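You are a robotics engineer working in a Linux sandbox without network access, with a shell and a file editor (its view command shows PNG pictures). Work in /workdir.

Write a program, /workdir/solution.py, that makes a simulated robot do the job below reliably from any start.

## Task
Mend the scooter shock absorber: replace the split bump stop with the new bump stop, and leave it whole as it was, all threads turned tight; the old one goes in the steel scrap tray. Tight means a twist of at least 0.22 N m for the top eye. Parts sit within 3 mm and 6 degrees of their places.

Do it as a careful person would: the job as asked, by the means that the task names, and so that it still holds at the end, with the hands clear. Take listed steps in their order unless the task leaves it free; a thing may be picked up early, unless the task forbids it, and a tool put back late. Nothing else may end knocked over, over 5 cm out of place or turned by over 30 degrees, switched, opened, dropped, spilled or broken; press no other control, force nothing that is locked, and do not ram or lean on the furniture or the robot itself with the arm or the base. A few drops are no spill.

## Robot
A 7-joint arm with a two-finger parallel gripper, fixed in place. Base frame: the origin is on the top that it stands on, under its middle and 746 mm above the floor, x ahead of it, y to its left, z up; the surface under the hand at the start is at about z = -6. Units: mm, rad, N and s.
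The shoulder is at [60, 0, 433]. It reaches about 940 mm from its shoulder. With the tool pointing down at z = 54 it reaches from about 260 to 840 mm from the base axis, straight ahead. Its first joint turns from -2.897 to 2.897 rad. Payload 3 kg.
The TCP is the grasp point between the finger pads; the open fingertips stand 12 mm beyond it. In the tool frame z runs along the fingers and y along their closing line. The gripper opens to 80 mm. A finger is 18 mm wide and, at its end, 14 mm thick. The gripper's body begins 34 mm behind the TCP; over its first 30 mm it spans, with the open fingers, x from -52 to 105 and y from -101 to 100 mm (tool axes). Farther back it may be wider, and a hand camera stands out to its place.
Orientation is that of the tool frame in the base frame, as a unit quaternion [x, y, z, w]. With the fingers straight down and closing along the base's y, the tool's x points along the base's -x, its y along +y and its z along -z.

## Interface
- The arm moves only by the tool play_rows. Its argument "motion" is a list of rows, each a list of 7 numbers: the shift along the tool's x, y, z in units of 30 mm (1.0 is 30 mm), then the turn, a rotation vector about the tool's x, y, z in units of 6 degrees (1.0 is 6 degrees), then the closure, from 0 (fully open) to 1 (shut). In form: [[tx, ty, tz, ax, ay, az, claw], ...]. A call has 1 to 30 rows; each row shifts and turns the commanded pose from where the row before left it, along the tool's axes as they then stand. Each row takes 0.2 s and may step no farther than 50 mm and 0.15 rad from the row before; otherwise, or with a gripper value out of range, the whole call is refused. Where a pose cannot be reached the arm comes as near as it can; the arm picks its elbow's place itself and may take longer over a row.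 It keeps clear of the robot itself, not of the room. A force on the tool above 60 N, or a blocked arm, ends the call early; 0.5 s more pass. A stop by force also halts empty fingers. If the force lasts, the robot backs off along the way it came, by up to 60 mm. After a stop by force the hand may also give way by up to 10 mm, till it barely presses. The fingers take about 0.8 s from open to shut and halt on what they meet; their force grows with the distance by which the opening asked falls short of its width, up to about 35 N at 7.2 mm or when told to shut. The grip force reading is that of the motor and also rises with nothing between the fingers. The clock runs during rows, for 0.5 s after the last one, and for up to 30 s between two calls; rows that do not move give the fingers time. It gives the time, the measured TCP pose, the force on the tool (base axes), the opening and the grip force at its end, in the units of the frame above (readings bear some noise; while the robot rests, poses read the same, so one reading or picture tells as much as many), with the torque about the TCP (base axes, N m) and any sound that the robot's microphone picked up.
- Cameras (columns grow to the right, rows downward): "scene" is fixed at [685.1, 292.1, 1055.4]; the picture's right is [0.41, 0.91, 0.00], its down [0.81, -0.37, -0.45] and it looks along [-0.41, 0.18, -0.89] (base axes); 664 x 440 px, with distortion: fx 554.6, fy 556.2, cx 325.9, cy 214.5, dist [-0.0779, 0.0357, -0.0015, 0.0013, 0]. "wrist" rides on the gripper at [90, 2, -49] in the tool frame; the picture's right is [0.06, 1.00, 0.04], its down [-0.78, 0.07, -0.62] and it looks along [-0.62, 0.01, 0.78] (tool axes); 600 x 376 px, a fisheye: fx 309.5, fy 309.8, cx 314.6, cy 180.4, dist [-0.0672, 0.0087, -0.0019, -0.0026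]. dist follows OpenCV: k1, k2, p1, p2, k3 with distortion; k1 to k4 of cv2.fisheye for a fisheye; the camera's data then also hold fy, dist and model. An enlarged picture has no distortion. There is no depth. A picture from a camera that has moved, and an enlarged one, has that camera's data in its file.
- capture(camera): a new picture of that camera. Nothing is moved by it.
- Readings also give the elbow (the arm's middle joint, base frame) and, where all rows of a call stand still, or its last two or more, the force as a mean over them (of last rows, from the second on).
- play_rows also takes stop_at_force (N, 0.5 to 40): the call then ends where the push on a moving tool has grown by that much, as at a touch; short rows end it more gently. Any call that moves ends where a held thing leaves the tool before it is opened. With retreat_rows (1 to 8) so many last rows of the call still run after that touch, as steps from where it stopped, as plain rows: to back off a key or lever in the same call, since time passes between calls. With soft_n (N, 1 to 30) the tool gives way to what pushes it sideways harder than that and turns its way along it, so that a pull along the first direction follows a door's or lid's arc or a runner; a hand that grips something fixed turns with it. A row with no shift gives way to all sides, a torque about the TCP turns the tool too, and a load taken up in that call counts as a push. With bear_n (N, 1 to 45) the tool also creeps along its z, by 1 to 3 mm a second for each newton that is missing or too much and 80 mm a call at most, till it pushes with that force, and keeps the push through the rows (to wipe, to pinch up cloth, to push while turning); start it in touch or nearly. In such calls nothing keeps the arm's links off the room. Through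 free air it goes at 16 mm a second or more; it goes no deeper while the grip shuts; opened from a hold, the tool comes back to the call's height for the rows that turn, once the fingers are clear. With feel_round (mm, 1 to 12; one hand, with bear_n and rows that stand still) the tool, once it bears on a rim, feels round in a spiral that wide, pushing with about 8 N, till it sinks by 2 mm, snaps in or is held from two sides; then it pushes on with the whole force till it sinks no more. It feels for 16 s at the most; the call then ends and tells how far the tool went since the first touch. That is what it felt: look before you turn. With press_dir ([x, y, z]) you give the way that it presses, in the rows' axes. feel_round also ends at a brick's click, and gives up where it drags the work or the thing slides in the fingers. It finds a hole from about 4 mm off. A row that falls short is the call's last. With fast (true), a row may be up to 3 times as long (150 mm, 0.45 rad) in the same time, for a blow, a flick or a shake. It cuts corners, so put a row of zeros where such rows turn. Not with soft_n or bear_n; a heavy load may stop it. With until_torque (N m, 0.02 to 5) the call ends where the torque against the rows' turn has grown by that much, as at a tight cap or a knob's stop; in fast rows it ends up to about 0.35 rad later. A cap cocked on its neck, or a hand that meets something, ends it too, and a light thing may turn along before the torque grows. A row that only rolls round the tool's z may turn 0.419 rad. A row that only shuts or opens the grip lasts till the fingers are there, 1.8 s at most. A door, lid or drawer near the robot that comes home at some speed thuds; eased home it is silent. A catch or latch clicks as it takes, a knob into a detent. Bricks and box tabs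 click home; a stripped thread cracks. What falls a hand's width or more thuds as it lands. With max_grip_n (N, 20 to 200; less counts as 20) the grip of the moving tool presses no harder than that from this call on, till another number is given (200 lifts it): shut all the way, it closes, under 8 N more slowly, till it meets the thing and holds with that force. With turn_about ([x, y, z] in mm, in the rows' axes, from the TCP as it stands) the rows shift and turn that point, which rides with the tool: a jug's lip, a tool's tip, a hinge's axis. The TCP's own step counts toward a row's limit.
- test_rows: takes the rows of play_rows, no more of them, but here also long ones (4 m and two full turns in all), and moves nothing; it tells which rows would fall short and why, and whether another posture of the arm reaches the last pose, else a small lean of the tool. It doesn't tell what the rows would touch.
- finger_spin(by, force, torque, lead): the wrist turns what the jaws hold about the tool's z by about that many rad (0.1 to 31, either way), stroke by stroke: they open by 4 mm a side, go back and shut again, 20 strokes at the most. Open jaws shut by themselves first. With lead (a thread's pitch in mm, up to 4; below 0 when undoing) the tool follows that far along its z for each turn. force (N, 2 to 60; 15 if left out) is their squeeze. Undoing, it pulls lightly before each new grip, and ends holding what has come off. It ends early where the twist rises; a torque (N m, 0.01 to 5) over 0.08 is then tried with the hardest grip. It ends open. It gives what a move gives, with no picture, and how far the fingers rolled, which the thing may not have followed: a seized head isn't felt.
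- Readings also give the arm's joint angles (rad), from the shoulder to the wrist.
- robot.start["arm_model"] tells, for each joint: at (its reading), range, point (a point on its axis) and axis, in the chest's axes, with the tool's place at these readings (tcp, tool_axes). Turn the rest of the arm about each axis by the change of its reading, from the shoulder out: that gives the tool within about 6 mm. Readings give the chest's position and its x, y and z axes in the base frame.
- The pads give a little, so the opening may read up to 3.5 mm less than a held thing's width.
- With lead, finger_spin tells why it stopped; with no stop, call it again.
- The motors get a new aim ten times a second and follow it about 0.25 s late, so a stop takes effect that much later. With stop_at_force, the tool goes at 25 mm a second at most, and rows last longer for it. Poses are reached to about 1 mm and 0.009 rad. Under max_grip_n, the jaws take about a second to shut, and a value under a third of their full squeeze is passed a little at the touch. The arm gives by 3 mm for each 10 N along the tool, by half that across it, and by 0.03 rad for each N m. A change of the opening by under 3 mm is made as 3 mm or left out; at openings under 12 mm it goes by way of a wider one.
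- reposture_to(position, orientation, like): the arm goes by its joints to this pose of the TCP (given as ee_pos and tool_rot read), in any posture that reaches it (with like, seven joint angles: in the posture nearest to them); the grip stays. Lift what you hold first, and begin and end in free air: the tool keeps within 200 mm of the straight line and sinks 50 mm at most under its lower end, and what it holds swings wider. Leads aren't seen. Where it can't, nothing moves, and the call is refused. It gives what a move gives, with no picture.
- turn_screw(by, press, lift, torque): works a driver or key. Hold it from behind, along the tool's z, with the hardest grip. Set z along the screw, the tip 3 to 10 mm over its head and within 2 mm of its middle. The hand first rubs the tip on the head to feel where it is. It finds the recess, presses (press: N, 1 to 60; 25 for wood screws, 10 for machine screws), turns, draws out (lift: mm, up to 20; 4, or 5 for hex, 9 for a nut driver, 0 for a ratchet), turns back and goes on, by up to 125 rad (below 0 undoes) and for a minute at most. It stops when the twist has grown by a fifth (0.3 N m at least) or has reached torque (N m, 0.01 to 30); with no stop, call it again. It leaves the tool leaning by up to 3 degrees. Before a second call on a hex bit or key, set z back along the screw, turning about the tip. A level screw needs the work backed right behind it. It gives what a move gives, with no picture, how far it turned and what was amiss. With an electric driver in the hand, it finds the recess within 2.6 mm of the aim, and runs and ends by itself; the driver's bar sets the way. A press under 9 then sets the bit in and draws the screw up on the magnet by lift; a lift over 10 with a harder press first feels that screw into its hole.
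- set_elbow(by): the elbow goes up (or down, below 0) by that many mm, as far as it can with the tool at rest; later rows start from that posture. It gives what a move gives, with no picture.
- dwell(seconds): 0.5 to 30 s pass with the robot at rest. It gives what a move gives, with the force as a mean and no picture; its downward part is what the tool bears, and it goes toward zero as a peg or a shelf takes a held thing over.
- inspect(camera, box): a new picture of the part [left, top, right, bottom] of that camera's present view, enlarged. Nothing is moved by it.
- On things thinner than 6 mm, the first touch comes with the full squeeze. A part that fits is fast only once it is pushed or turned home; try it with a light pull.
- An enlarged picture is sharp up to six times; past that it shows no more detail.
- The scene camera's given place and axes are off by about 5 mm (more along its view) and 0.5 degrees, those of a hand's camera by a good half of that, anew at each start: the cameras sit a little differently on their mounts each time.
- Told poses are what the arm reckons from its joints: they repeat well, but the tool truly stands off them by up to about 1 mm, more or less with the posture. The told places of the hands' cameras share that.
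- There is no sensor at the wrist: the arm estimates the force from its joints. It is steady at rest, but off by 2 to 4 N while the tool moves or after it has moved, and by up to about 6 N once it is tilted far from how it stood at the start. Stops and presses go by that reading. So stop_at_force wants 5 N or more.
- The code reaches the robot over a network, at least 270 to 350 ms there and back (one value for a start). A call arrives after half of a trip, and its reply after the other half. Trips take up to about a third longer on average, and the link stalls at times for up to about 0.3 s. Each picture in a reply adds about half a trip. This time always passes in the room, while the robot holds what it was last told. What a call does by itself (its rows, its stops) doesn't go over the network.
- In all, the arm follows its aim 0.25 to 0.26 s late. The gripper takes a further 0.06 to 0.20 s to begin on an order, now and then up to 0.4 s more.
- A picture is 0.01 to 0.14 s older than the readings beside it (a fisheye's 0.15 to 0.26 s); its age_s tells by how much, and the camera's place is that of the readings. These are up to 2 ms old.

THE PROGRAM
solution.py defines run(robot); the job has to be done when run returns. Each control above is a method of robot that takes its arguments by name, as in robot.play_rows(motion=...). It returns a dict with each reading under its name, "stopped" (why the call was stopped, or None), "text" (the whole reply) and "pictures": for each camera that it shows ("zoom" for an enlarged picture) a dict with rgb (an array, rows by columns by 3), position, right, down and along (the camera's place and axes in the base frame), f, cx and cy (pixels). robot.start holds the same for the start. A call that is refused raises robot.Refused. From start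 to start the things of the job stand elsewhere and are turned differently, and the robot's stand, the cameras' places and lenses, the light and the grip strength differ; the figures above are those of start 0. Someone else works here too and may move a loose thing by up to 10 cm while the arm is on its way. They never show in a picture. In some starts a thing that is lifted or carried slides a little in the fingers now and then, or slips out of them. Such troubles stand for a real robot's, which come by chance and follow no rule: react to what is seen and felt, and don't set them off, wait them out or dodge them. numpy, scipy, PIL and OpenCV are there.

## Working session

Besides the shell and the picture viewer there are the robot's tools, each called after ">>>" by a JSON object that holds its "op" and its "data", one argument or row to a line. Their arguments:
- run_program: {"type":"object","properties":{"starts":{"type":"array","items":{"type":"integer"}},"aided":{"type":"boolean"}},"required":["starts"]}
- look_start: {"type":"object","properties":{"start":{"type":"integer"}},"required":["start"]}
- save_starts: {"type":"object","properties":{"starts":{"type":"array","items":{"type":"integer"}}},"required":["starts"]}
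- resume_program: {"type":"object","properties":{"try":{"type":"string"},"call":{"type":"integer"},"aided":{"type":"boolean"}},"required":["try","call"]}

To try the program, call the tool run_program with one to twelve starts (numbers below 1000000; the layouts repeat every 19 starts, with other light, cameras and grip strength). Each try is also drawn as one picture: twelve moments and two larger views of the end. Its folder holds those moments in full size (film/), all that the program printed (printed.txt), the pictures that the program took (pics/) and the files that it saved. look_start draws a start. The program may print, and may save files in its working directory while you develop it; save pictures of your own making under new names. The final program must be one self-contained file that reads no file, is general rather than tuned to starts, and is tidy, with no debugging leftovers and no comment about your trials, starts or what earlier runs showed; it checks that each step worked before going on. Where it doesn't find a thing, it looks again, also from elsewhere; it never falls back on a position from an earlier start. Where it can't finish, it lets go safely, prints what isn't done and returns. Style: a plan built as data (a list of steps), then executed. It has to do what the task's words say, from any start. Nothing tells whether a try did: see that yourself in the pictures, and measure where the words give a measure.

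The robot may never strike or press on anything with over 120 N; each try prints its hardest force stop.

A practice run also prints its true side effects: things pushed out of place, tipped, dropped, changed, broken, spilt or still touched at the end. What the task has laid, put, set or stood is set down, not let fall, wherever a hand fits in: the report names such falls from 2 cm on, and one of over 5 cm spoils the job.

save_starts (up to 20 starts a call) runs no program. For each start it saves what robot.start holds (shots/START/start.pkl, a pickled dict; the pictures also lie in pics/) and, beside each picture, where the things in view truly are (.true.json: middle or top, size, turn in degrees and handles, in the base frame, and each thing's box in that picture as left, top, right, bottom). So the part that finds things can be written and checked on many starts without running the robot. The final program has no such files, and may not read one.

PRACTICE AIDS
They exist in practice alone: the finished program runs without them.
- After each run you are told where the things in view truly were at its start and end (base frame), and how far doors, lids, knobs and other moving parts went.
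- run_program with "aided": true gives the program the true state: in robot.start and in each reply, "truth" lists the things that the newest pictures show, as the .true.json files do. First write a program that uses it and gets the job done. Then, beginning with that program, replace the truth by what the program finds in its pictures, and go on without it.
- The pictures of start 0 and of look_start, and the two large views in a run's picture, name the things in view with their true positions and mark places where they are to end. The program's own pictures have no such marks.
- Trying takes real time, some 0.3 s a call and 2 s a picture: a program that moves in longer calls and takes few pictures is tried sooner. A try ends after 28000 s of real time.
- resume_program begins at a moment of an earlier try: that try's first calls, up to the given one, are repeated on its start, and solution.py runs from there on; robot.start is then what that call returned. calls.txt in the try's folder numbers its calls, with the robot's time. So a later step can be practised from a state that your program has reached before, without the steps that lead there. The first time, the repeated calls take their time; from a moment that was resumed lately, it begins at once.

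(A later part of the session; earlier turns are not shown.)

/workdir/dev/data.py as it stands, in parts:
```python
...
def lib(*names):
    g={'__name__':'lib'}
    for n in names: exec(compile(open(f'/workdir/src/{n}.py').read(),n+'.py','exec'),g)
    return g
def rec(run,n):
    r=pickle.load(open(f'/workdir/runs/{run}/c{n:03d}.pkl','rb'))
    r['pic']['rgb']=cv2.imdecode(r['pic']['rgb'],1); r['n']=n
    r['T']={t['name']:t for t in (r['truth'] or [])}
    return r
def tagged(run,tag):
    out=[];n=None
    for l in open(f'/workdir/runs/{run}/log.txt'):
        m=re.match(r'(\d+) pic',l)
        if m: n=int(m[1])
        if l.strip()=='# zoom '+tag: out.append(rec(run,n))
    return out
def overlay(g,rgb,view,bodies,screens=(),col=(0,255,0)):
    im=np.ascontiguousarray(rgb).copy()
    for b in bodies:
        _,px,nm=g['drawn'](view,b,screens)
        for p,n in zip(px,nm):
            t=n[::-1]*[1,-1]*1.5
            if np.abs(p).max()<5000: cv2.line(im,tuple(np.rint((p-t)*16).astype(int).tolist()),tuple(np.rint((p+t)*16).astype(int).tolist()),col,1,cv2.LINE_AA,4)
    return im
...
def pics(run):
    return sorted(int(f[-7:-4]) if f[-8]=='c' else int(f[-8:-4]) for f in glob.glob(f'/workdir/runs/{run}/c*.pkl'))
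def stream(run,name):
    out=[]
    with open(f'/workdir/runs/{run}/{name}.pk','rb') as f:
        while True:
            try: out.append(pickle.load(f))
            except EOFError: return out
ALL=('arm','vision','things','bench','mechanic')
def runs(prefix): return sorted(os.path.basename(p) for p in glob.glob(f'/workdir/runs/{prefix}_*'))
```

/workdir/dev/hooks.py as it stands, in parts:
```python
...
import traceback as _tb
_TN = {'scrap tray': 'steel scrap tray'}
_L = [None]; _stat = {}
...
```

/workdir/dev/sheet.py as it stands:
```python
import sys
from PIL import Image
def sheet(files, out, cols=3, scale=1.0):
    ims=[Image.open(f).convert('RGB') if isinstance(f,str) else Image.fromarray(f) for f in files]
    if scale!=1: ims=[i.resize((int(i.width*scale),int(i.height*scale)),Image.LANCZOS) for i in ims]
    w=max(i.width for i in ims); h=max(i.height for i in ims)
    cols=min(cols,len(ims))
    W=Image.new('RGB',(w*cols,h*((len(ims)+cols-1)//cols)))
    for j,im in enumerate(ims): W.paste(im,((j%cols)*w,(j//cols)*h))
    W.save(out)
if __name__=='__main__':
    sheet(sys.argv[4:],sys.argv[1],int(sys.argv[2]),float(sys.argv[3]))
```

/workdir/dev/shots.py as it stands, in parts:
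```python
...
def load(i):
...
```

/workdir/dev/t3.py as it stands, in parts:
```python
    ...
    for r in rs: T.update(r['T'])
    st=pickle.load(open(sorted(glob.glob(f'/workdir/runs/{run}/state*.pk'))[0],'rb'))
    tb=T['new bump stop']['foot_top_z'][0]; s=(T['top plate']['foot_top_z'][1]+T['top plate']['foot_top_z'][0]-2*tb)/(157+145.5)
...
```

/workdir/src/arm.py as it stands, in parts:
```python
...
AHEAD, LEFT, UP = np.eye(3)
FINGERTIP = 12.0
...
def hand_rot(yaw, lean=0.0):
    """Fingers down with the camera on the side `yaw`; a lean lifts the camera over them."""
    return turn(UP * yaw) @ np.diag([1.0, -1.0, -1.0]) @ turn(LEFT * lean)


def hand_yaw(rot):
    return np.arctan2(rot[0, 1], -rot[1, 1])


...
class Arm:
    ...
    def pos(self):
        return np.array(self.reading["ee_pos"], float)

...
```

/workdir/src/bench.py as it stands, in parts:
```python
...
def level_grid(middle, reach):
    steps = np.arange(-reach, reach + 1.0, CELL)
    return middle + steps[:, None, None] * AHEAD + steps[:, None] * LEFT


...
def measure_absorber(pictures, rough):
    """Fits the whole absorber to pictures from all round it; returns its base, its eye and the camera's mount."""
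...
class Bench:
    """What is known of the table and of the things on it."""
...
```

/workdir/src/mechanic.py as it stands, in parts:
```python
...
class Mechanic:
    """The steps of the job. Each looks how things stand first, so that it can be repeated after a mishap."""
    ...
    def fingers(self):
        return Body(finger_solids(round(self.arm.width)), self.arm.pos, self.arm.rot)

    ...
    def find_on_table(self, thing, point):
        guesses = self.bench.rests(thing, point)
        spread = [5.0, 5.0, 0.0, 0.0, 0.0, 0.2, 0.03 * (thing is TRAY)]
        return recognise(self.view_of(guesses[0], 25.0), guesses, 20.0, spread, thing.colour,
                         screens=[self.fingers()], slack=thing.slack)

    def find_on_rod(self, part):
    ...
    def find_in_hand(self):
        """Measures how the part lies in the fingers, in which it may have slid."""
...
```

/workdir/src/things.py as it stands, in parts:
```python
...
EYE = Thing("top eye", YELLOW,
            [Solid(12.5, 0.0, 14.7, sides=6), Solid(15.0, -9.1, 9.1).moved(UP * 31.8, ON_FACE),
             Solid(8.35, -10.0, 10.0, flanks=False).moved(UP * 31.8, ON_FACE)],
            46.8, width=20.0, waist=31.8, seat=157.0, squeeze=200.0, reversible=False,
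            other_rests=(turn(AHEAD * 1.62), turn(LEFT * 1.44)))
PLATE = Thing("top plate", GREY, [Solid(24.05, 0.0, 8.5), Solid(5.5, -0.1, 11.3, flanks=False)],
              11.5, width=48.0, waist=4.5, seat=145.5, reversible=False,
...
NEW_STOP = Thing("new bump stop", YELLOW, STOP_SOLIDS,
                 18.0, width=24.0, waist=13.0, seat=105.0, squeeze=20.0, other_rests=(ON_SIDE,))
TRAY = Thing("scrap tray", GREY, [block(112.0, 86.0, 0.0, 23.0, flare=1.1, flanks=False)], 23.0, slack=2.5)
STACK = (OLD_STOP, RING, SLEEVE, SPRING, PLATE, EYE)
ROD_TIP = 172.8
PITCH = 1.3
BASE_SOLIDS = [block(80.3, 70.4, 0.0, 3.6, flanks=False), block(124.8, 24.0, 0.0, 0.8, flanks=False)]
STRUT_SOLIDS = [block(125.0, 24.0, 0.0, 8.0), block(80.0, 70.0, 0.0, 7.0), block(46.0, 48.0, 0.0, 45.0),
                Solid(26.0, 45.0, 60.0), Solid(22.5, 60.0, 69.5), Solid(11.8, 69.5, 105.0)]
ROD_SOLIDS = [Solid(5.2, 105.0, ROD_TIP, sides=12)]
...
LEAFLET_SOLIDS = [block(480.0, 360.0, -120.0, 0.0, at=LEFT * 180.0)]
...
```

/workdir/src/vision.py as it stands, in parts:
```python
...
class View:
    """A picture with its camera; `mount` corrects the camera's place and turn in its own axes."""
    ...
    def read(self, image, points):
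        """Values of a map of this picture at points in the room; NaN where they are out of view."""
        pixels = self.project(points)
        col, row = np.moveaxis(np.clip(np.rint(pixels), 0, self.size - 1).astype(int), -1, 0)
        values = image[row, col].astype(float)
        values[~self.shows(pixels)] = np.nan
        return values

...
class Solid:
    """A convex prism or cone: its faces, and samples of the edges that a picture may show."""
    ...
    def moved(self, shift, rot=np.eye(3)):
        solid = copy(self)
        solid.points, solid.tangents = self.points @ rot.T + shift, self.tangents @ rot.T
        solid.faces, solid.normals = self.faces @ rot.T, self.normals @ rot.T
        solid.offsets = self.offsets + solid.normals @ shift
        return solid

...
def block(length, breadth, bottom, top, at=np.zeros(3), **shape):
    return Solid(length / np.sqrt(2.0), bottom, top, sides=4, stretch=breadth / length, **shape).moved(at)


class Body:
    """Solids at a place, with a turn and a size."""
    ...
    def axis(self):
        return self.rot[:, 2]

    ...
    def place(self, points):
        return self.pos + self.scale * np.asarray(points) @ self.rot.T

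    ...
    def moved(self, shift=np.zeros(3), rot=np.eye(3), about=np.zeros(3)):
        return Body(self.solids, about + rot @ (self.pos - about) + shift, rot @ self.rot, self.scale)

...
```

```bash
cd /workdir/dev && cat > replay.py <<'E'
from data import *
g=lib(*ALL); globals().update({k:v for k,v in g.items() if k[0]!='_' and k!='run'})
np.set_printoptions(precision=1,suppress=True,linewidth=200)
THINGS={t.name:t for t in (*STACK,NEW_STOP,TRAY)}; TN={'scrap tray':'steel scrap tray'}
class Rb: pass
_c={}
def mech(run,n,resurvey=True):
    rb=Rb(); rb.start=pickle.load(open(f'/workdir/runs/{run}/start.pk','rb')); m=Mechanic(rb)
    fs=sorted(glob.glob(f'/workdir/runs/{run}/state*.pk'),key=lambda f:int(re.findall(r'\d+',f)[-1])); fs=[f for f in fs if int(re.findall(r'\d+',f)[-1])<=n] or fs[:1]
    st=pickle.load(open(fs[-1],'rb'))
    if resurvey and run not in _c:
        rs=[rec(run,k) for k in pics(run)[3:9]]
        base,eye,mount=measure_absorber([r['pic'] for r in rs],Body(BASE_SOLIDS,*st['base']))
        z=[float(re.search(r'p=\[.*?,.*?,(.*?)\]',l)[1]) for l in open(f'/workdir/runs/{run}/log.txt') if 'touch' in l and 'p=' in l][0]
        e=UP*(z-FINGERTIP-eye.place(UP*EYE.height)[2]); mount[:3]+=e@View(rs[0]['pic']).axes; _c[run]=(base.moved(e),mount)
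    base,m.mount=_c[run] if resurvey else (Body(BASE_SOLIDS,*st['base']),st['mount'])
    B=m.bench=Bench.__new__(Bench); B.base,B.level,B.scale=base,base.pos[2],base.scale; B.tip=base.place(UP*ROD_TIP)
    B.strut=Body(STRUT_SOLIDS,base.pos,base.rot,base.scale); B.rod=Body(ROD_SOLIDS,base.pos,base.rot,base.scale)
    B.things={THINGS[k]:Body(THINGS[k].solids,*v) for k,v in st['things'].items()}; B.cells=level_grid(base.pos,560.); sh=B.cells.shape[:2]
    B.free,B.table=(np.unpackbits(st[k])[:sh[0]*sh[1]].reshape(sh)>0 for k in('free','table')); B.leaflet=Body(LEAFLET_SOLIDS,*st['leaflet'])
    r=rec(run,n); m.arm.reading=dict(ee_pos=r['pos'],tool_rot=r['quat'],width=r['width']); m.arm.aim_pos,m.arm.aim_rot=m.arm.pos,m.arm.rot; m.enlarge=lambda *a:r['pic']
    return m,r
def ask(run,a):
    m,r=mech(run,a['n']); th=THINGS[a['thing']]; exp=None
    if a['tag']=='TABLE': b=m.find_on_table(th,a['extra'])
    elif a['tag']=='ROD': b=m.find_on_rod(th)
    else:
        m.part,m.held=th,Body(th.solids,*a['extra'],m.bench.scale); exp=m.held.moved(m.arm.pos,m.arm.rot)
        try: m.find_in_hand(); b=m.held.moved(m.arm.pos,m.arm.rot)
        except Failed: b=None
    t=r['T'].get(TN.get(th.name,th.name)); o=dict(run=run,n=a['n'],tag=a['tag'],thing=th.name,b=b,t=t,m=m,r=r,exp=exp,err=None,dt=None)
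    if b is not None and t:
        o['err']=(b.place(UP*th.height/2)-t['centre'])@hand_rot(hand_yaw(m.arm.rot)); tl=np.degrees(np.arccos(np.clip(b.axis[2],-1,1)))
        o['dt']=min(abs(tl-t['tilt']),abs(180-tl-t['tilt']) if th.reversible else 999)
    return o
def draw(o):
    v=View(o['r']['pic'],o['m'].mount); im=o['r']['pic']['rgb'].copy(); scr=[o['m'].fingers()]
    if o['exp'] is not None: im=overlay(g,im,v,[o['exp']],scr,(0,0,255)); im=overlay(g,im,v,scr,(),(255,0,255))
    if o['b'] is not None: im=overlay(g,im,v,[o['b']],scr)
    cv2.putText(im,f"{o['run']} {o['n']} {o['thing']}",(5,22),0,.75,(255,0,0),2); return im
E
python3 - <<'E'
s=open('/workdir/src/things.py').read()
s=s.replace("block(80.3, 70.4, 0.0, 3.6, flanks=False), block(124.8, 24.0, 0.0, 0.8, flanks=False)","block(79.9, 70.1, 1.9, 4.5, flanks=False), block(124.1, 23.9, 1.6, 1.9, flanks=False)")
s=s.replace("Solid(12.5, 0.0, 14.7, sides=6), Solid(15.0, -9.1, 9.1).moved(UP * 31.8,","Solid(12.4, 0.0, 14.7, sides=6), Solid(14.95, -9.1, 9.1).moved(UP * 31.7,").replace("Solid(8.35, -10.0, 10.0, flanks=False).moved(UP * 31.8,","Solid(8.3, -10.0, 10.0, flanks=False).moved(UP * 31.7,").replace("46.8, width=20.0, waist=31.8","47.0, width=20.0, waist=31.7").replace("Solid(24.05, 0.0, 8.5)","Solid(24.0, 0.0, 8.4)")
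open('/workdir/src/things.py','w').write(s)
E
cat > t6.py <<'E'
from replay import *
ims=[]
for run in runs('012'):
    for a in stream(run,'asks'):
        if a['tag']=='HAND' or (run=='012_start1' and a['n']==291):
            o=ask(run,a)
            if o['b'] is None or o['dt']>4 or np.linalg.norm(o['err'])>3.5: ims.append(draw(o))
    print(run,_c[run][0].pos[2].round(1) if run in (_c:=sys.modules['replay']._c) else '',end='; ')
print(len(ims)); sheet(ims[:15],'/workdir/dev/a.png',5,0.65)
E
rm -f a.png; time python3 t6.py
```

```text
012_start0 ; 012_start1 -0.9; 012_start14 ; 012_start16 -6.1; 012_start2 -8.2; 012_start3 -10.0; 012_start4 -8.3; 012_start8 -2.9; 15
real	0m20.396s
user	0m22.269s
sys	0m0.764s
```

View /workdir/dev/a.png

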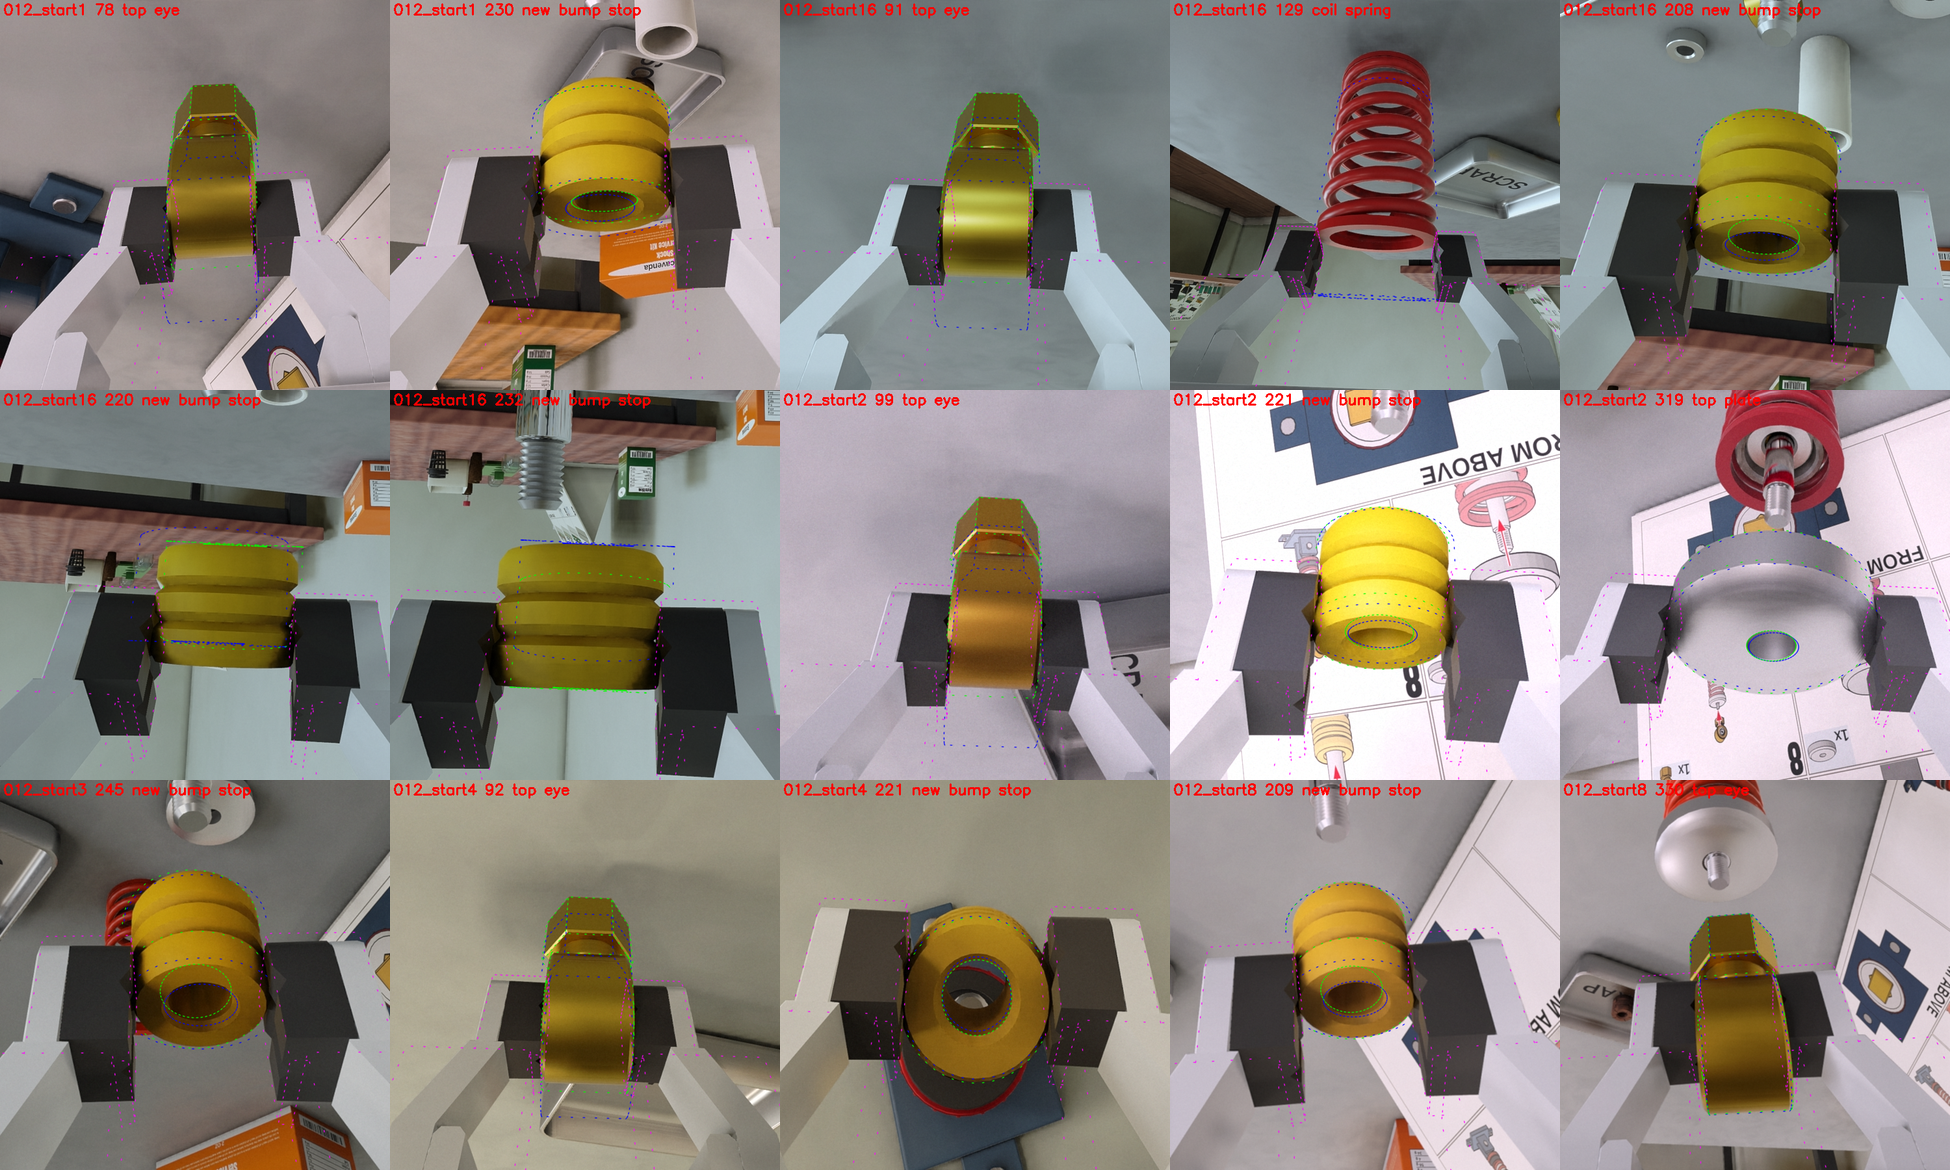

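```bash
cd /workdir && wc -l src/*.py && cat src/arm.py src/vision.py
```

```text
  200 src/arm.py
  138 src/bench.py
  504 src/mechanic.py
   71 src/things.py
  351 src/vision.py
 1264 total
"""Replaces the split bump stop of a scooter shock absorber.

The absorber is surveyed with the wrist camera, taken apart down to the bump stop, and built up
again with the new stop. Things are found by fitting simple solids to the edges in the pictures.
PLAN, at the end, lists the steps. Lengths are in mm and angles in rad.
"""
import heapq
from contextlib import suppress
from copy import copy
from dataclasses import dataclass
from functools import cache, cached_property
from itertools import islice, product

import cv2
import numpy as np
from scipy import ndimage
from scipy.spatial.transform import Rotation

AHEAD, LEFT, UP = np.eye(3)
FINGERTIP = 12.0
PALM = 37.4
FULL_OPENING = 80.0


class Failed(Exception):
    """A step did not work."""


class Slipped(Failed):
    """The held part has left the fingers."""


def unit(v):
    return v / (np.linalg.norm(v, axis=-1, keepdims=True) + 1e-12)


def turn(rotvec):
    return Rotation.from_rotvec(rotvec).as_matrix()


def rotvec(matrix):
    return Rotation.from_matrix(matrix).as_rotvec()


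def wrap(angle, middle=0.0, period=2 * np.pi):
    return (angle - middle + period / 2) % period - period / 2 + middle


def heading(angle):
    return np.stack([np.cos(angle), np.sin(angle), np.zeros_like(angle)], axis=-1)


def bearing(vector):
    return np.arctan2(vector[1], vector[0])


def at_height(point, z):
    return np.array([point[0], point[1], z], float)


def apart(one, other):
    """The level distance between points."""
    return np.linalg.norm((one - other)[..., :2], axis=-1)


def hand_rot(yaw, lean=0.0):
    """Fingers down with the camera on the side `yaw`; a lean lifts the camera over them."""
    return turn(UP * yaw) @ np.diag([1.0, -1.0, -1.0]) @ turn(LEFT * lean)


def hand_yaw(rot):
    return np.arctan2(rot[0, 1], -rot[1, 1])


def lean_for(upward):
    """The hand's lean at which a direction in the tool's axes points up."""
    return np.arctan2(upward[0], -upward[2])


class Arm:
    """Moves the hand to poses in the base frame and keeps track of the commanded pose."""

    MID_TWIST = 0.785
    STILL = (np.zeros(3), np.zeros(3))

    def __init__(self, robot):
        self.robot = robot
        self.reading = robot.start
        self.aim_pos, self.aim_rot = self.pos, self.rot
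        self.opening = FULL_OPENING
        self.holding = False
        self.shoulder = np.add(robot.start["arm_model"]["point"][0], robot.start["chest position"])

    @property
    def pos(self):
        return np.array(self.reading["ee_pos"], float)

    @property
    def rot(self):
        return Rotation.from_quat(self.reading["tool_rot"]).as_matrix()

    @property
    def width(self):
        return self.reading["width"]

    @property
    def torque(self):
        """The torque on the hand about the upright."""
        return self.reading["ft_torque"][2]

    def rest_yaw(self, point):
        """The yaw at which the camera is on the robot's side of the hand."""
        return bearing(point - self.shoulder) + np.pi

    def twist(self, point, yaw):
        """How far the wrist is turned from its rest, within the range of the last joint."""
        return wrap(yaw - self.rest_yaw(point), self.MID_TWIST)

    def rows(self, steps):
        claw = 1.0 - self.opening / FULL_OPENING
        return [np.r_[shift / 30.0, spin / np.radians(6.0), claw].tolist() for shift, spin in steps]

    def steps(self, poses, speed, spin, rest):
        """Steps of (shift, turn) through (position, rotation) poses; long ones swing round the shoulder."""
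        steps, pos, rot = [], self.aim_pos, self.aim_rot
        for goal in poses:
            ends = []
            for end_pos, end_rot in ((pos, rot), goal):
                yaw, lean, swing = hand_yaw(end_rot), lean_for(end_rot[2]), self.rest_yaw(end_pos)
                yaw = swing + self.twist(end_pos, yaw)
                swing *= apart(pos, goal[0]) > 250.0
                ends.append(np.r_[turn(-UP * swing) @ (end_pos - self.shoulder), swing,
                                  yaw, lean, rotvec(hand_rot(yaw, lean).T @ end_rot)])
            way = ends[1] - ends[0]
            length = np.linalg.norm([*way[:3], way[3] * max(np.linalg.norm(end[:2]) for end in ends)])
            count = int(np.ceil(max(length / speed, np.linalg.norm(way[4:]) / spin) - 1e-6))
            for state in np.linspace(*ends, count + 1)[1:]:
                next_pos = self.shoulder + turn(UP * state[3]) @ state[:3]
                next_rot = hand_rot(*state[4:6]) @ turn(state[6:])
                steps.append((rot.T @ (next_pos - pos), rotvec(rot.T @ next_rot)))
                pos, rot = next_pos, next_rot
            steps += [self.STILL] * (rest if count else 0)
        return steps or [self.STILL]

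    def play(self, steps, **options):
        """Plays steps; returns why they were stopped, or None."""
        for first in range(0, len(steps), 30):
            batch = steps[first:first + 30]
            self.reading = self.robot.play_rows(motion=self.rows(batch), **options)
            path = [(self.aim_pos, self.aim_rot)]
            for shift, spin in batch:
                pos, rot = path[-1]
                path += [(pos + rot @ shift * part, rot @ turn(spin * part)) for part in np.linspace(0.05, 1, 20)]
            stopped, text, pos, rot = self.reading["stopped"], self.reading["text"], self.pos, self.rot
            if "measured one" in text or "bear_n" in options:
                self.aim_pos, self.aim_rot = pos, rot
            elif stopped:
                self.aim_pos, self.aim_rot = min(path, key=lambda pose: np.hypot(
                    np.linalg.norm(pose[0] - pos), 100 * np.linalg.norm(pose[1] - rot)))
            else:
                self.aim_pos, self.aim_rot = path[-1]
            if self.holding and (self.width < 6.0 or "left the tool" in text):
                self.holding = False
                raise Slipped("the part slipped out of the fingers")
            if stopped:
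                return stopped
        return None

    def move(self, *poses, speed=35.0, spin=0.14, rest=1, **options):
        return self.play(self.steps(poses, speed, spin, rest), **options)

    def reaches(self, *poses):
        rows = self.rows(self.steps(poses, 150.0, 0.6, 0))
        return "every row is in reach" in self.robot.test_rows(motion=rows)["text"]

    def shift(self, by, **options):
        return self.move((self.aim_pos + by, self.aim_rot), **options)

    def sink(self, z, force, speed=3.0):
        """Goes straight down to a height; tells whether something was touched on the way."""
        return bool(self.shift(UP * (z - self.pos[2]), speed=speed, stop_at_force=force))

    def close_in(self, pos, rot):
        """Comes down on a pose in short stages, making up for what the arm's friction leaves over."""
        shift, spin = np.zeros(3), np.zeros(3)
        for gap in (10.0, 5.0, 0.0):
            if self.move((pos + UP * gap + shift, turn(spin) @ rot), speed=5.0, stop_at_force=10):
                raise Failed("the hand met something on its way down")
            shift += pos + UP * gap - self.pos
            spin += rotvec(rot @ self.rot.T)

    def roll(self, angle, sink=0.0, spin=0.4, **options):
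        """Turns about the fingers' axis, clockwise as seen from the wrist."""
        count = max(1, int(np.ceil(abs(angle) / spin)))
        return self.play([(UP * sink / count, UP * angle / count)] * count, **options)

    def jaws(self, opening, **options):
        self.opening = min(opening, FULL_OPENING)
        self.holding = False
        self.play([self.STILL], **options)


BLUE = ((220, 310), (5, 60))
RED = ((-15, 52), (22, 120))
BROWN = ((35, 78), (9, 40))
YELLOW = ((62, 115), (20, 120))
GREY = ((0, 360), (0, 10))


class View:
    """A picture with its camera; `mount` corrects the camera's place and turn in its own axes."""

    def __init__(self, picture, mount=np.zeros(6)):
        axes = np.column_stack([picture["right"], picture["down"], picture["along"]])
        self.axes = Rotation.from_matrix(axes).as_matrix()
        self.position = picture["position"] + self.axes @ mount[:3]
        self.axes = self.axes @ turn(mount[3:])
        self.focal = np.array([picture["f"], picture.get("fy", picture["f"])])
        self.centre = np.array([picture["cx"], picture["cy"]])
        self.lens, self.dist = picture.get("model"), picture.get("dist")
        self.size = np.array(picture["rgb"].shape[1::-1])
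        lab = cv2.cvtColor(np.asarray(picture["rgb"], np.float32) / 255.0, cv2.COLOR_RGB2Lab)
        self.lab = cv2.GaussianBlur(lab, (0, 0), 0.8)
        greys = self.lab[(np.linalg.norm(self.lab[..., 1:], axis=2) < 17) & (self.lab[..., 0] > 30)]
        if len(greys):
            cast = np.median(greys, axis=0)
            self.lab[..., 1:] -= cast[1:] * (self.lab[..., :1] + 16) / (cast[0] + 16)

    def coloured(self, colour):
        """The pixels whose hue and chroma lie in a colour's ranges."""
        (first, last), (least, most) = colour
        chroma, hue = cv2.cartToPolar(self.lab[..., 1].copy(), self.lab[..., 2].copy(), angleInDegrees=True)
        return ((hue - first) % 360 <= last - first) & (chroma >= least) & (chroma < most)

    @cached_property
    def bare(self):
        """The pixels of the bare table: the largest smooth grey patch."""
        light = cv2.GaussianBlur(self.lab[..., 0], (0, 0), 0.8)
        smooth = (np.hypot(*np.gradient(light)) < 1.5) & (light > 15) & self.coloured(GREY)
        patches, _ = ndimage.label(ndimage.binary_opening(smooth, iterations=2))
        return patches == np.bincount(patches.ravel(), minlength=2)[1:].argmax() + 1

    def local(self, points):
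        return (points - self.position) @ self.axes

    def pixels(self, local):
        """Pixels of points given in the camera's axes."""
        flat, depth = local[..., :2], local[..., 2:]
        side = np.linalg.norm(flat, axis=-1, keepdims=True) + 1e-9
        if self.lens == "fisheye":
            angle = np.arctan2(side, depth)
            bend = np.polyval([*self.dist[::-1], 1.0], np.minimum(angle, 1.2) ** 2)
            return self.centre + self.focal * flat / side * angle * bend
        flat = flat / np.maximum(depth, 0.2 * side)
        if self.dist is not None:
            k1, k2, p1, p2, k3 = self.dist
            r2 = np.minimum((flat ** 2).sum(axis=-1, keepdims=True), 1.2)
            skew = np.array([p2, p1])
            flat = flat * (np.polyval([k3, k2, k1, 1.0], r2) + 2 * (flat @ skew)[..., None]) + r2 * skew
        return self.centre + self.focal * flat

    def project(self, points):
        return self.pixels(self.local(points))

    def ray(self, pixel):
        """The direction in the room that a pixel shows."""
        slope = (pixel - self.centre) / self.focal
        for _ in range(12):
            angle = np.linalg.norm(slope) + 1e-9
            ray = np.r_[slope, angle / np.tan(angle) if self.lens == "fisheye" else 1.0]
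            slope = slope + (pixel - self.pixels(ray)) / self.focal
        return self.axes @ unit(ray)

    def shows(self, pixels, margin=3.0):
        inside = np.all((pixels > margin) & (pixels < self.size - 1 - margin), axis=-1)
        if self.lens == "fisheye":
            inside &= np.linalg.norm(pixels - self.centre, axis=-1) < 0.97 * self.focal[0] - margin
        return inside

    def density(self, point):
        """Pixels to the millimetre at a point."""
        across = unit(np.cross(point - self.position, self.axes[:, 1]))
        return float(np.linalg.norm(self.project(point + across) - self.project(point)))

    def read(self, image, points):
        """Values of a map of this picture at points in the room; NaN where they are out of view."""
        pixels = self.project(points)
        col, row = np.moveaxis(np.clip(np.rint(pixels), 0, self.size - 1).astype(int), -1, 0)
        values = image[row, col].astype(float)
        values[~self.shows(pixels)] = np.nan
        return values

    def covered(self, bodies):
        """The pixels that bodies take up."""
        mask = np.zeros(self.size[::-1], np.uint8)
        for body in bodies:
            for solid in body.solids:
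                local = self.local(body.place(solid.points))
                local = local[local[:, 2] > 5.0]
                if len(local):
                    cv2.fillConvexPoly(mask, cv2.convexHull(np.rint(self.pixels(local)).astype(np.int32)), 1)
        return mask > 0


class Solid:
    """A convex prism or cone: its faces, and samples of the edges that a picture may show."""

    def __init__(self, radius, bottom, top, sides=48, flare=1.0, stretch=1.0, bore=None, sunk=0.0, flanks=True):
        spokes = heading((np.arange(sides) + 0.5) * 2 * np.pi / sides) * [1.0, stretch, 1.0]
        low = spokes * radius + UP * bottom
        high = spokes * radius * flare + UP * top
        walls = unit(np.cross(np.roll(low, -1, axis=0) - low, high - low))
        rims = [(low, -UP, walls), (high, UP, walls)]
        if bore:
            rims += [(spokes * bore + UP * (bottom + sunk), -UP, -UP), (spokes * bore + UP * (top - sunk), UP, UP)]
        rounded = sides > 8
        lines = [(rim, np.roll(rim, -1, axis=0), one, other, 0.0, 1 if rounded else 40 // sides)
                 for rim, one, other in rims]
        if flanks:
            count = int(np.clip(6 * (top - bottom) / radius, 1, 16))
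            lines.append((low, high, walls, np.roll(walls, 1, axis=0), float(rounded), count))
        edges = np.concatenate([
            np.stack(np.broadcast_arrays(start + (end - start) * (i + 0.5) / count, unit(end - start),
                                         one, other, smooth), axis=1)
            for start, end, one, other, smooth, count in lines for i in range(count)])
        self.points, self.tangents, self.faces = edges[:, 0], edges[:, 1], edges[:, 2:4]
        self.smooth = edges[:, 4, 0] > 0
        self.normals = np.vstack([walls, -UP, UP])
        self.offsets = np.r_[(walls * low).sum(axis=1), -bottom, top]

    def moved(self, shift, rot=np.eye(3)):
        solid = copy(self)
        solid.points, solid.tangents = self.points @ rot.T + shift, self.tangents @ rot.T
        solid.faces, solid.normals = self.faces @ rot.T, self.normals @ rot.T
        solid.offsets = self.offsets + solid.normals @ shift
        return solid

    def facing(self, eye):
        front = np.einsum("nfk,nk->nf", self.faces, eye - self.points) > 0
        return np.where(self.smooth, front[:, 0] != front[:, 1], front.any(axis=1))

    def hides(self, points, eye, margin):
        """Whether the sight lines from the points to the eye pass through this solid."""
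        rate = unit(eye - points) @ self.normals.T + 1e-9
        reach = (self.offsets + margin - points @ self.normals.T) / rate
        enter = np.where(rate < 0, reach, 0.0).max(axis=1)
        return enter + 0.5 < np.where(rate > 0, reach, np.inf).min(axis=1)


def block(length, breadth, bottom, top, at=np.zeros(3), **shape):
    return Solid(length / np.sqrt(2.0), bottom, top, sides=4, stretch=breadth / length, **shape).moved(at)


class Body:
    """Solids at a place, with a turn and a size."""

    def __init__(self, solids, pos, rot=np.eye(3), scale=1.0):
        self.solids, self.pos, self.rot, self.scale = solids, np.array(pos, float), rot, scale

    @property
    def axis(self):
        return self.rot[:, 2]

    @cached_property
    def hull(self):
        return self.place(np.vstack([solid.points for solid in self.solids]))

    @property
    def middle(self):
        return (self.hull.min(axis=0) + self.hull.max(axis=0)) / 2

    @property
    def bottom(self):
        return self.hull[:, 2].min()

    @property
    def top(self):
        return self.hull[:, 2].max()

    def place(self, points):
        return self.pos + self.scale * np.asarray(points) @ self.rot.T

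    def own(self, points):
        return (points - self.pos) @ self.rot / self.scale

    def moved(self, shift=np.zeros(3), rot=np.eye(3), about=np.zeros(3)):
        return Body(self.solids, about + rot @ (self.pos - about) + shift, rot @ self.rot, self.scale)

    def depth(self, points):
        """About how deep points lie inside the body; negative outside."""
        own = self.own(points)
        return self.scale * np.max([(s.offsets - own @ s.normals.T).min(axis=-1) for s in self.solids], axis=0)

    def gap(self, other):
        return -max(self.depth(other.hull).max(), other.depth(self.hull).max())

    def hides(self, points, eye, margin=1.0):
        return np.any([solid.hides(self.own(points), self.own(eye), margin) for solid in self.solids], axis=0)

    def outline(self, eye, screens=()):
        """Edge samples and their directions, in the body's own axes, that are seen from `eye`."""
        points, tangents = [], []
        for solid in self.solids:
            seen = np.flatnonzero(solid.facing(self.own(eye)))
            for other in self.solids:
                if other is not solid:
                    seen = seen[~other.hides(solid.points[seen], self.own(eye), -0.05)]
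            for screen in screens:
                seen = seen[~screen.hides(self.place(solid.points[seen]), eye)]
            points.append(solid.points[seen])
            tangents.append(solid.tangents[seen])
        return np.vstack(points), np.vstack(tangents)


def drawn(view, body, screens=()):
    """A body's visible edge samples with their pixels and their normals in the picture."""
    points, tangents = body.outline(view.position, screens)
    pixels = view.project(body.place(points))
    along = unit(view.project(body.place(points + 0.05 * tangents)) - pixels)
    return points, pixels, along[:, ::-1] * [1.0, -1.0]


def nearest_edges(view, pixels, normals, reach):
    """For each pixel, the offset of the likeliest edge along its normal and how distinct that is."""
    offsets = np.arange(-np.ceil(reach) - 2, np.ceil(reach) + 3)
    along = normals[:, ::-1] * [1.0, -1.0]
    profile = 0.0
    for aside in (-3.0, -1.5, 0.0, 1.5, 3.0):
        grid = (pixels + along * aside)[:, None] + normals[:, None] * offsets[:, None]
        profile = profile + cv2.remap(view.lab, grid.astype(np.float32), None, cv2.INTER_LINEAR,
                                      borderMode=cv2.BORDER_REPLICATE) / 5.0
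    slope = np.linalg.norm(profile[:, 2:] - profile[:, :-2], axis=2) / 2.0
    before, here, after = slope[:, :-2], slope[:, 1:-1], slope[:, 2:]
    distinct = np.where((here >= before) & (here > after), here ** 2 / (here ** 2 + 1.0), 0.0)
    best = (np.arange(len(pixels)), (distinct * np.exp(-(offsets[2:-2] / reach) ** 2)).argmax(axis=1))
    fraction = (after - before)[best] / np.maximum(2 * (2 * here - before - after)[best], 1e-6)
    return offsets[2:-2][best[1]] + np.clip(fraction, -0.5, 0.5), distinct[best]


def support(view, body, screens=(), tolerance=0.5):
    """The share of a body's edges that the picture shows where they should be."""
    _, pixels, normals = drawn(view, body, screens)
    shown = view.shows(pixels)
    if shown.sum() < max(12, 0.4 * len(shown)):
        return 0.0
    reach = max(1.5, tolerance * view.density(body.middle))
    offset, distinct = nearest_edges(view, pixels[shown], normals[shown], reach)
    return float(np.mean((np.abs(offset) < reach) * np.clip(2 * distinct - 0.4, 0, 1)))


def snap(views, body, spread, slack=1.0, frame=np.eye(3), screens=()):
    """Pulls a body's edges onto those of the pictures.

    `spread` tells how far its shift and turn (in the axes `frame`), its size and the camera's
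    mount may be off. Returns the fitted body and the change of the mount.
    """
    spread = np.r_[spread, np.zeros(13 - len(spread))]
    free = np.flatnonzero(spread)
    change = np.zeros(13)

    def changed(by):
        return Body(body.solids, body.pos + frame @ by[:3], turn(frame @ by[3:6]) @ body.rot,
                    body.scale * (1 + by[6]))

    def seen(view, points, by):
        return view.pixels((view.local(changed(by).place(points)) - by[7:10]) @ turn(by[10:]))

    for reach in slack * np.array([2.0, 1.5, 1.0, 0.6, 0.4, 0.4]):
        rows, wants = [np.eye(len(free))], [-change[free] / spread[free]]
        for view in views:
            points, pixels, normals = drawn(view, changed(change), screens)
            shown = view.shows(pixels)
            if not shown.any():
                continue
            points, normals = points[shown], normals[shown]
            pixels = seen(view, points, change)
            span = max(2.0, reach * view.density(body.middle))
            offset, distinct = nearest_edges(view, pixels, normals, span)
            weight = np.sqrt(distinct / (1 + (2 * offset / span) ** 2)) / span
            slopes = [((seen(view, points, change + 0.01 * spread * np.eye(13)[i]) - pixels) * normals).sum(axis=1)
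                      for i in free]
            rows.append(100 * np.column_stack(slopes) * weight[:, None])
            wants.append(offset * weight)
        change[free] += spread[free] * np.linalg.lstsq(np.vstack(rows), np.concatenate(wants), rcond=None)[0]
    return changed(change), change[7:]


def slide(view, guesses, radius, cell=0.8, screens=()):
    """Slides each guessed body's outline over the picture; returns the scores and where the middles end."""
    density = view.density(guesses[0].middle)
    zoom = min(1.0, 1.0 / (cell * density))
    lab = cv2.resize(view.lab, None, fx=zoom, fy=zoom, interpolation=cv2.INTER_AREA)
    gx, gy = (cv2.Sobel(lab, cv2.CV_32F, *order, scale=0.125) for order in ((1, 0), (0, 1)))
    slopes = [np.linalg.norm(gx * np.cos(a) + gy * np.sin(a), axis=2) for a in np.arange(12) * np.pi / 12]
    span = int(radius * density * zoom) + 1
    maps = []
    for i, slope in enumerate(slopes):
        edge = np.maximum(slope - 2 * slopes[i - 6] - 0.3, 0.0).astype(np.float32)
        maps.append(np.pad(cv2.GaussianBlur(edge / (edge + 1.5), (0, 0), 0.7), span))
    scores, middles = [], []
    for body in guesses:
        _, pixels, normals = drawn(view, body, screens)
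        shown = view.shows(pixels, 1.0 / zoom)
        bins = np.rint(bearing(normals.T) * 12 / np.pi).astype(int) % 12
        score = np.zeros((2 * span + 1, 2 * span + 1), np.float32)
        for (col, row), i in zip(((pixels[shown] + 0.5) * zoom).astype(int), bins[shown]):
            score += maps[i][row:row + 2 * span + 1, col:col + 2 * span + 1]
        best = np.array(np.unravel_index(score.argmax(), score.shape))[::-1]
        scores.append(score.max() / max(shown.sum(), 0.7 * len(shown), 30))
        middles.append(view.project(body.middle) + (best - span) / zoom)
    return np.array(scores), np.array(middles)


def tint(view, body, colour, screens=()):
    """The share of a body's picture that has this colour."""
    core = body.middle + 0.88 * (body.hull - body.middle)
    for screen in screens:
        core = core[~screen.hides(core, view.position)]
    values = view.read(view.coloured(colour), core)
    return np.sum(values == 1) / max(np.isfinite(values).sum(), 1)


def recognise(view, guesses, radius, spread, colour, frame=np.eye(3), screens=(), slack=1.0):
    """The body that the picture shows within `radius` of one of the guesses, or None.

    `slack` widens all tolerances, for a thing whose shape is only roughly known.
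    """
    scores, middles = slide(view, guesses, radius, 0.8 * slack, screens)
    ways = frame * spread[:3]
    best, best_support = None, 0.62
    for i in np.argsort(-scores)[:5]:
        body = guesses[i]
        for _ in range(3):
            pixel = view.project(body.middle)
            slopes = 100 * (view.project(body.middle + 0.01 * ways.T) - pixel).T
            body = body.moved(ways @ np.linalg.lstsq(slopes, middles[i] - pixel, rcond=None)[0])
        body, _ = snap([view], body, spread, slack, frame, screens)
        share = support(view, body, screens, 0.5 * slack)
        if share > best_support and tint(view, body, colour, screens) > 0.5:
            best, best_support = body, share
    return best


def triangulate(views, guesses, radius, screens=()):
    """The guess that fits all the views best, moved to where their sight lines meet."""
    slides = [slide(view, guesses, radius, 1.2, screens) for view in views]
    best = np.sum([scores for scores, _ in slides], axis=0).argmax()
    rays = [view.ray(middles[best]) for view, (_, middles) in zip(views, slides)]
    across = [np.eye(3) - np.outer(ray, ray) for ray in rays]
    middle = np.linalg.solve(sum(across), sum(a @ view.position for a, view in zip(across, views)))
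    return guesses[best].moved(middle - guesses[best].middle)
```

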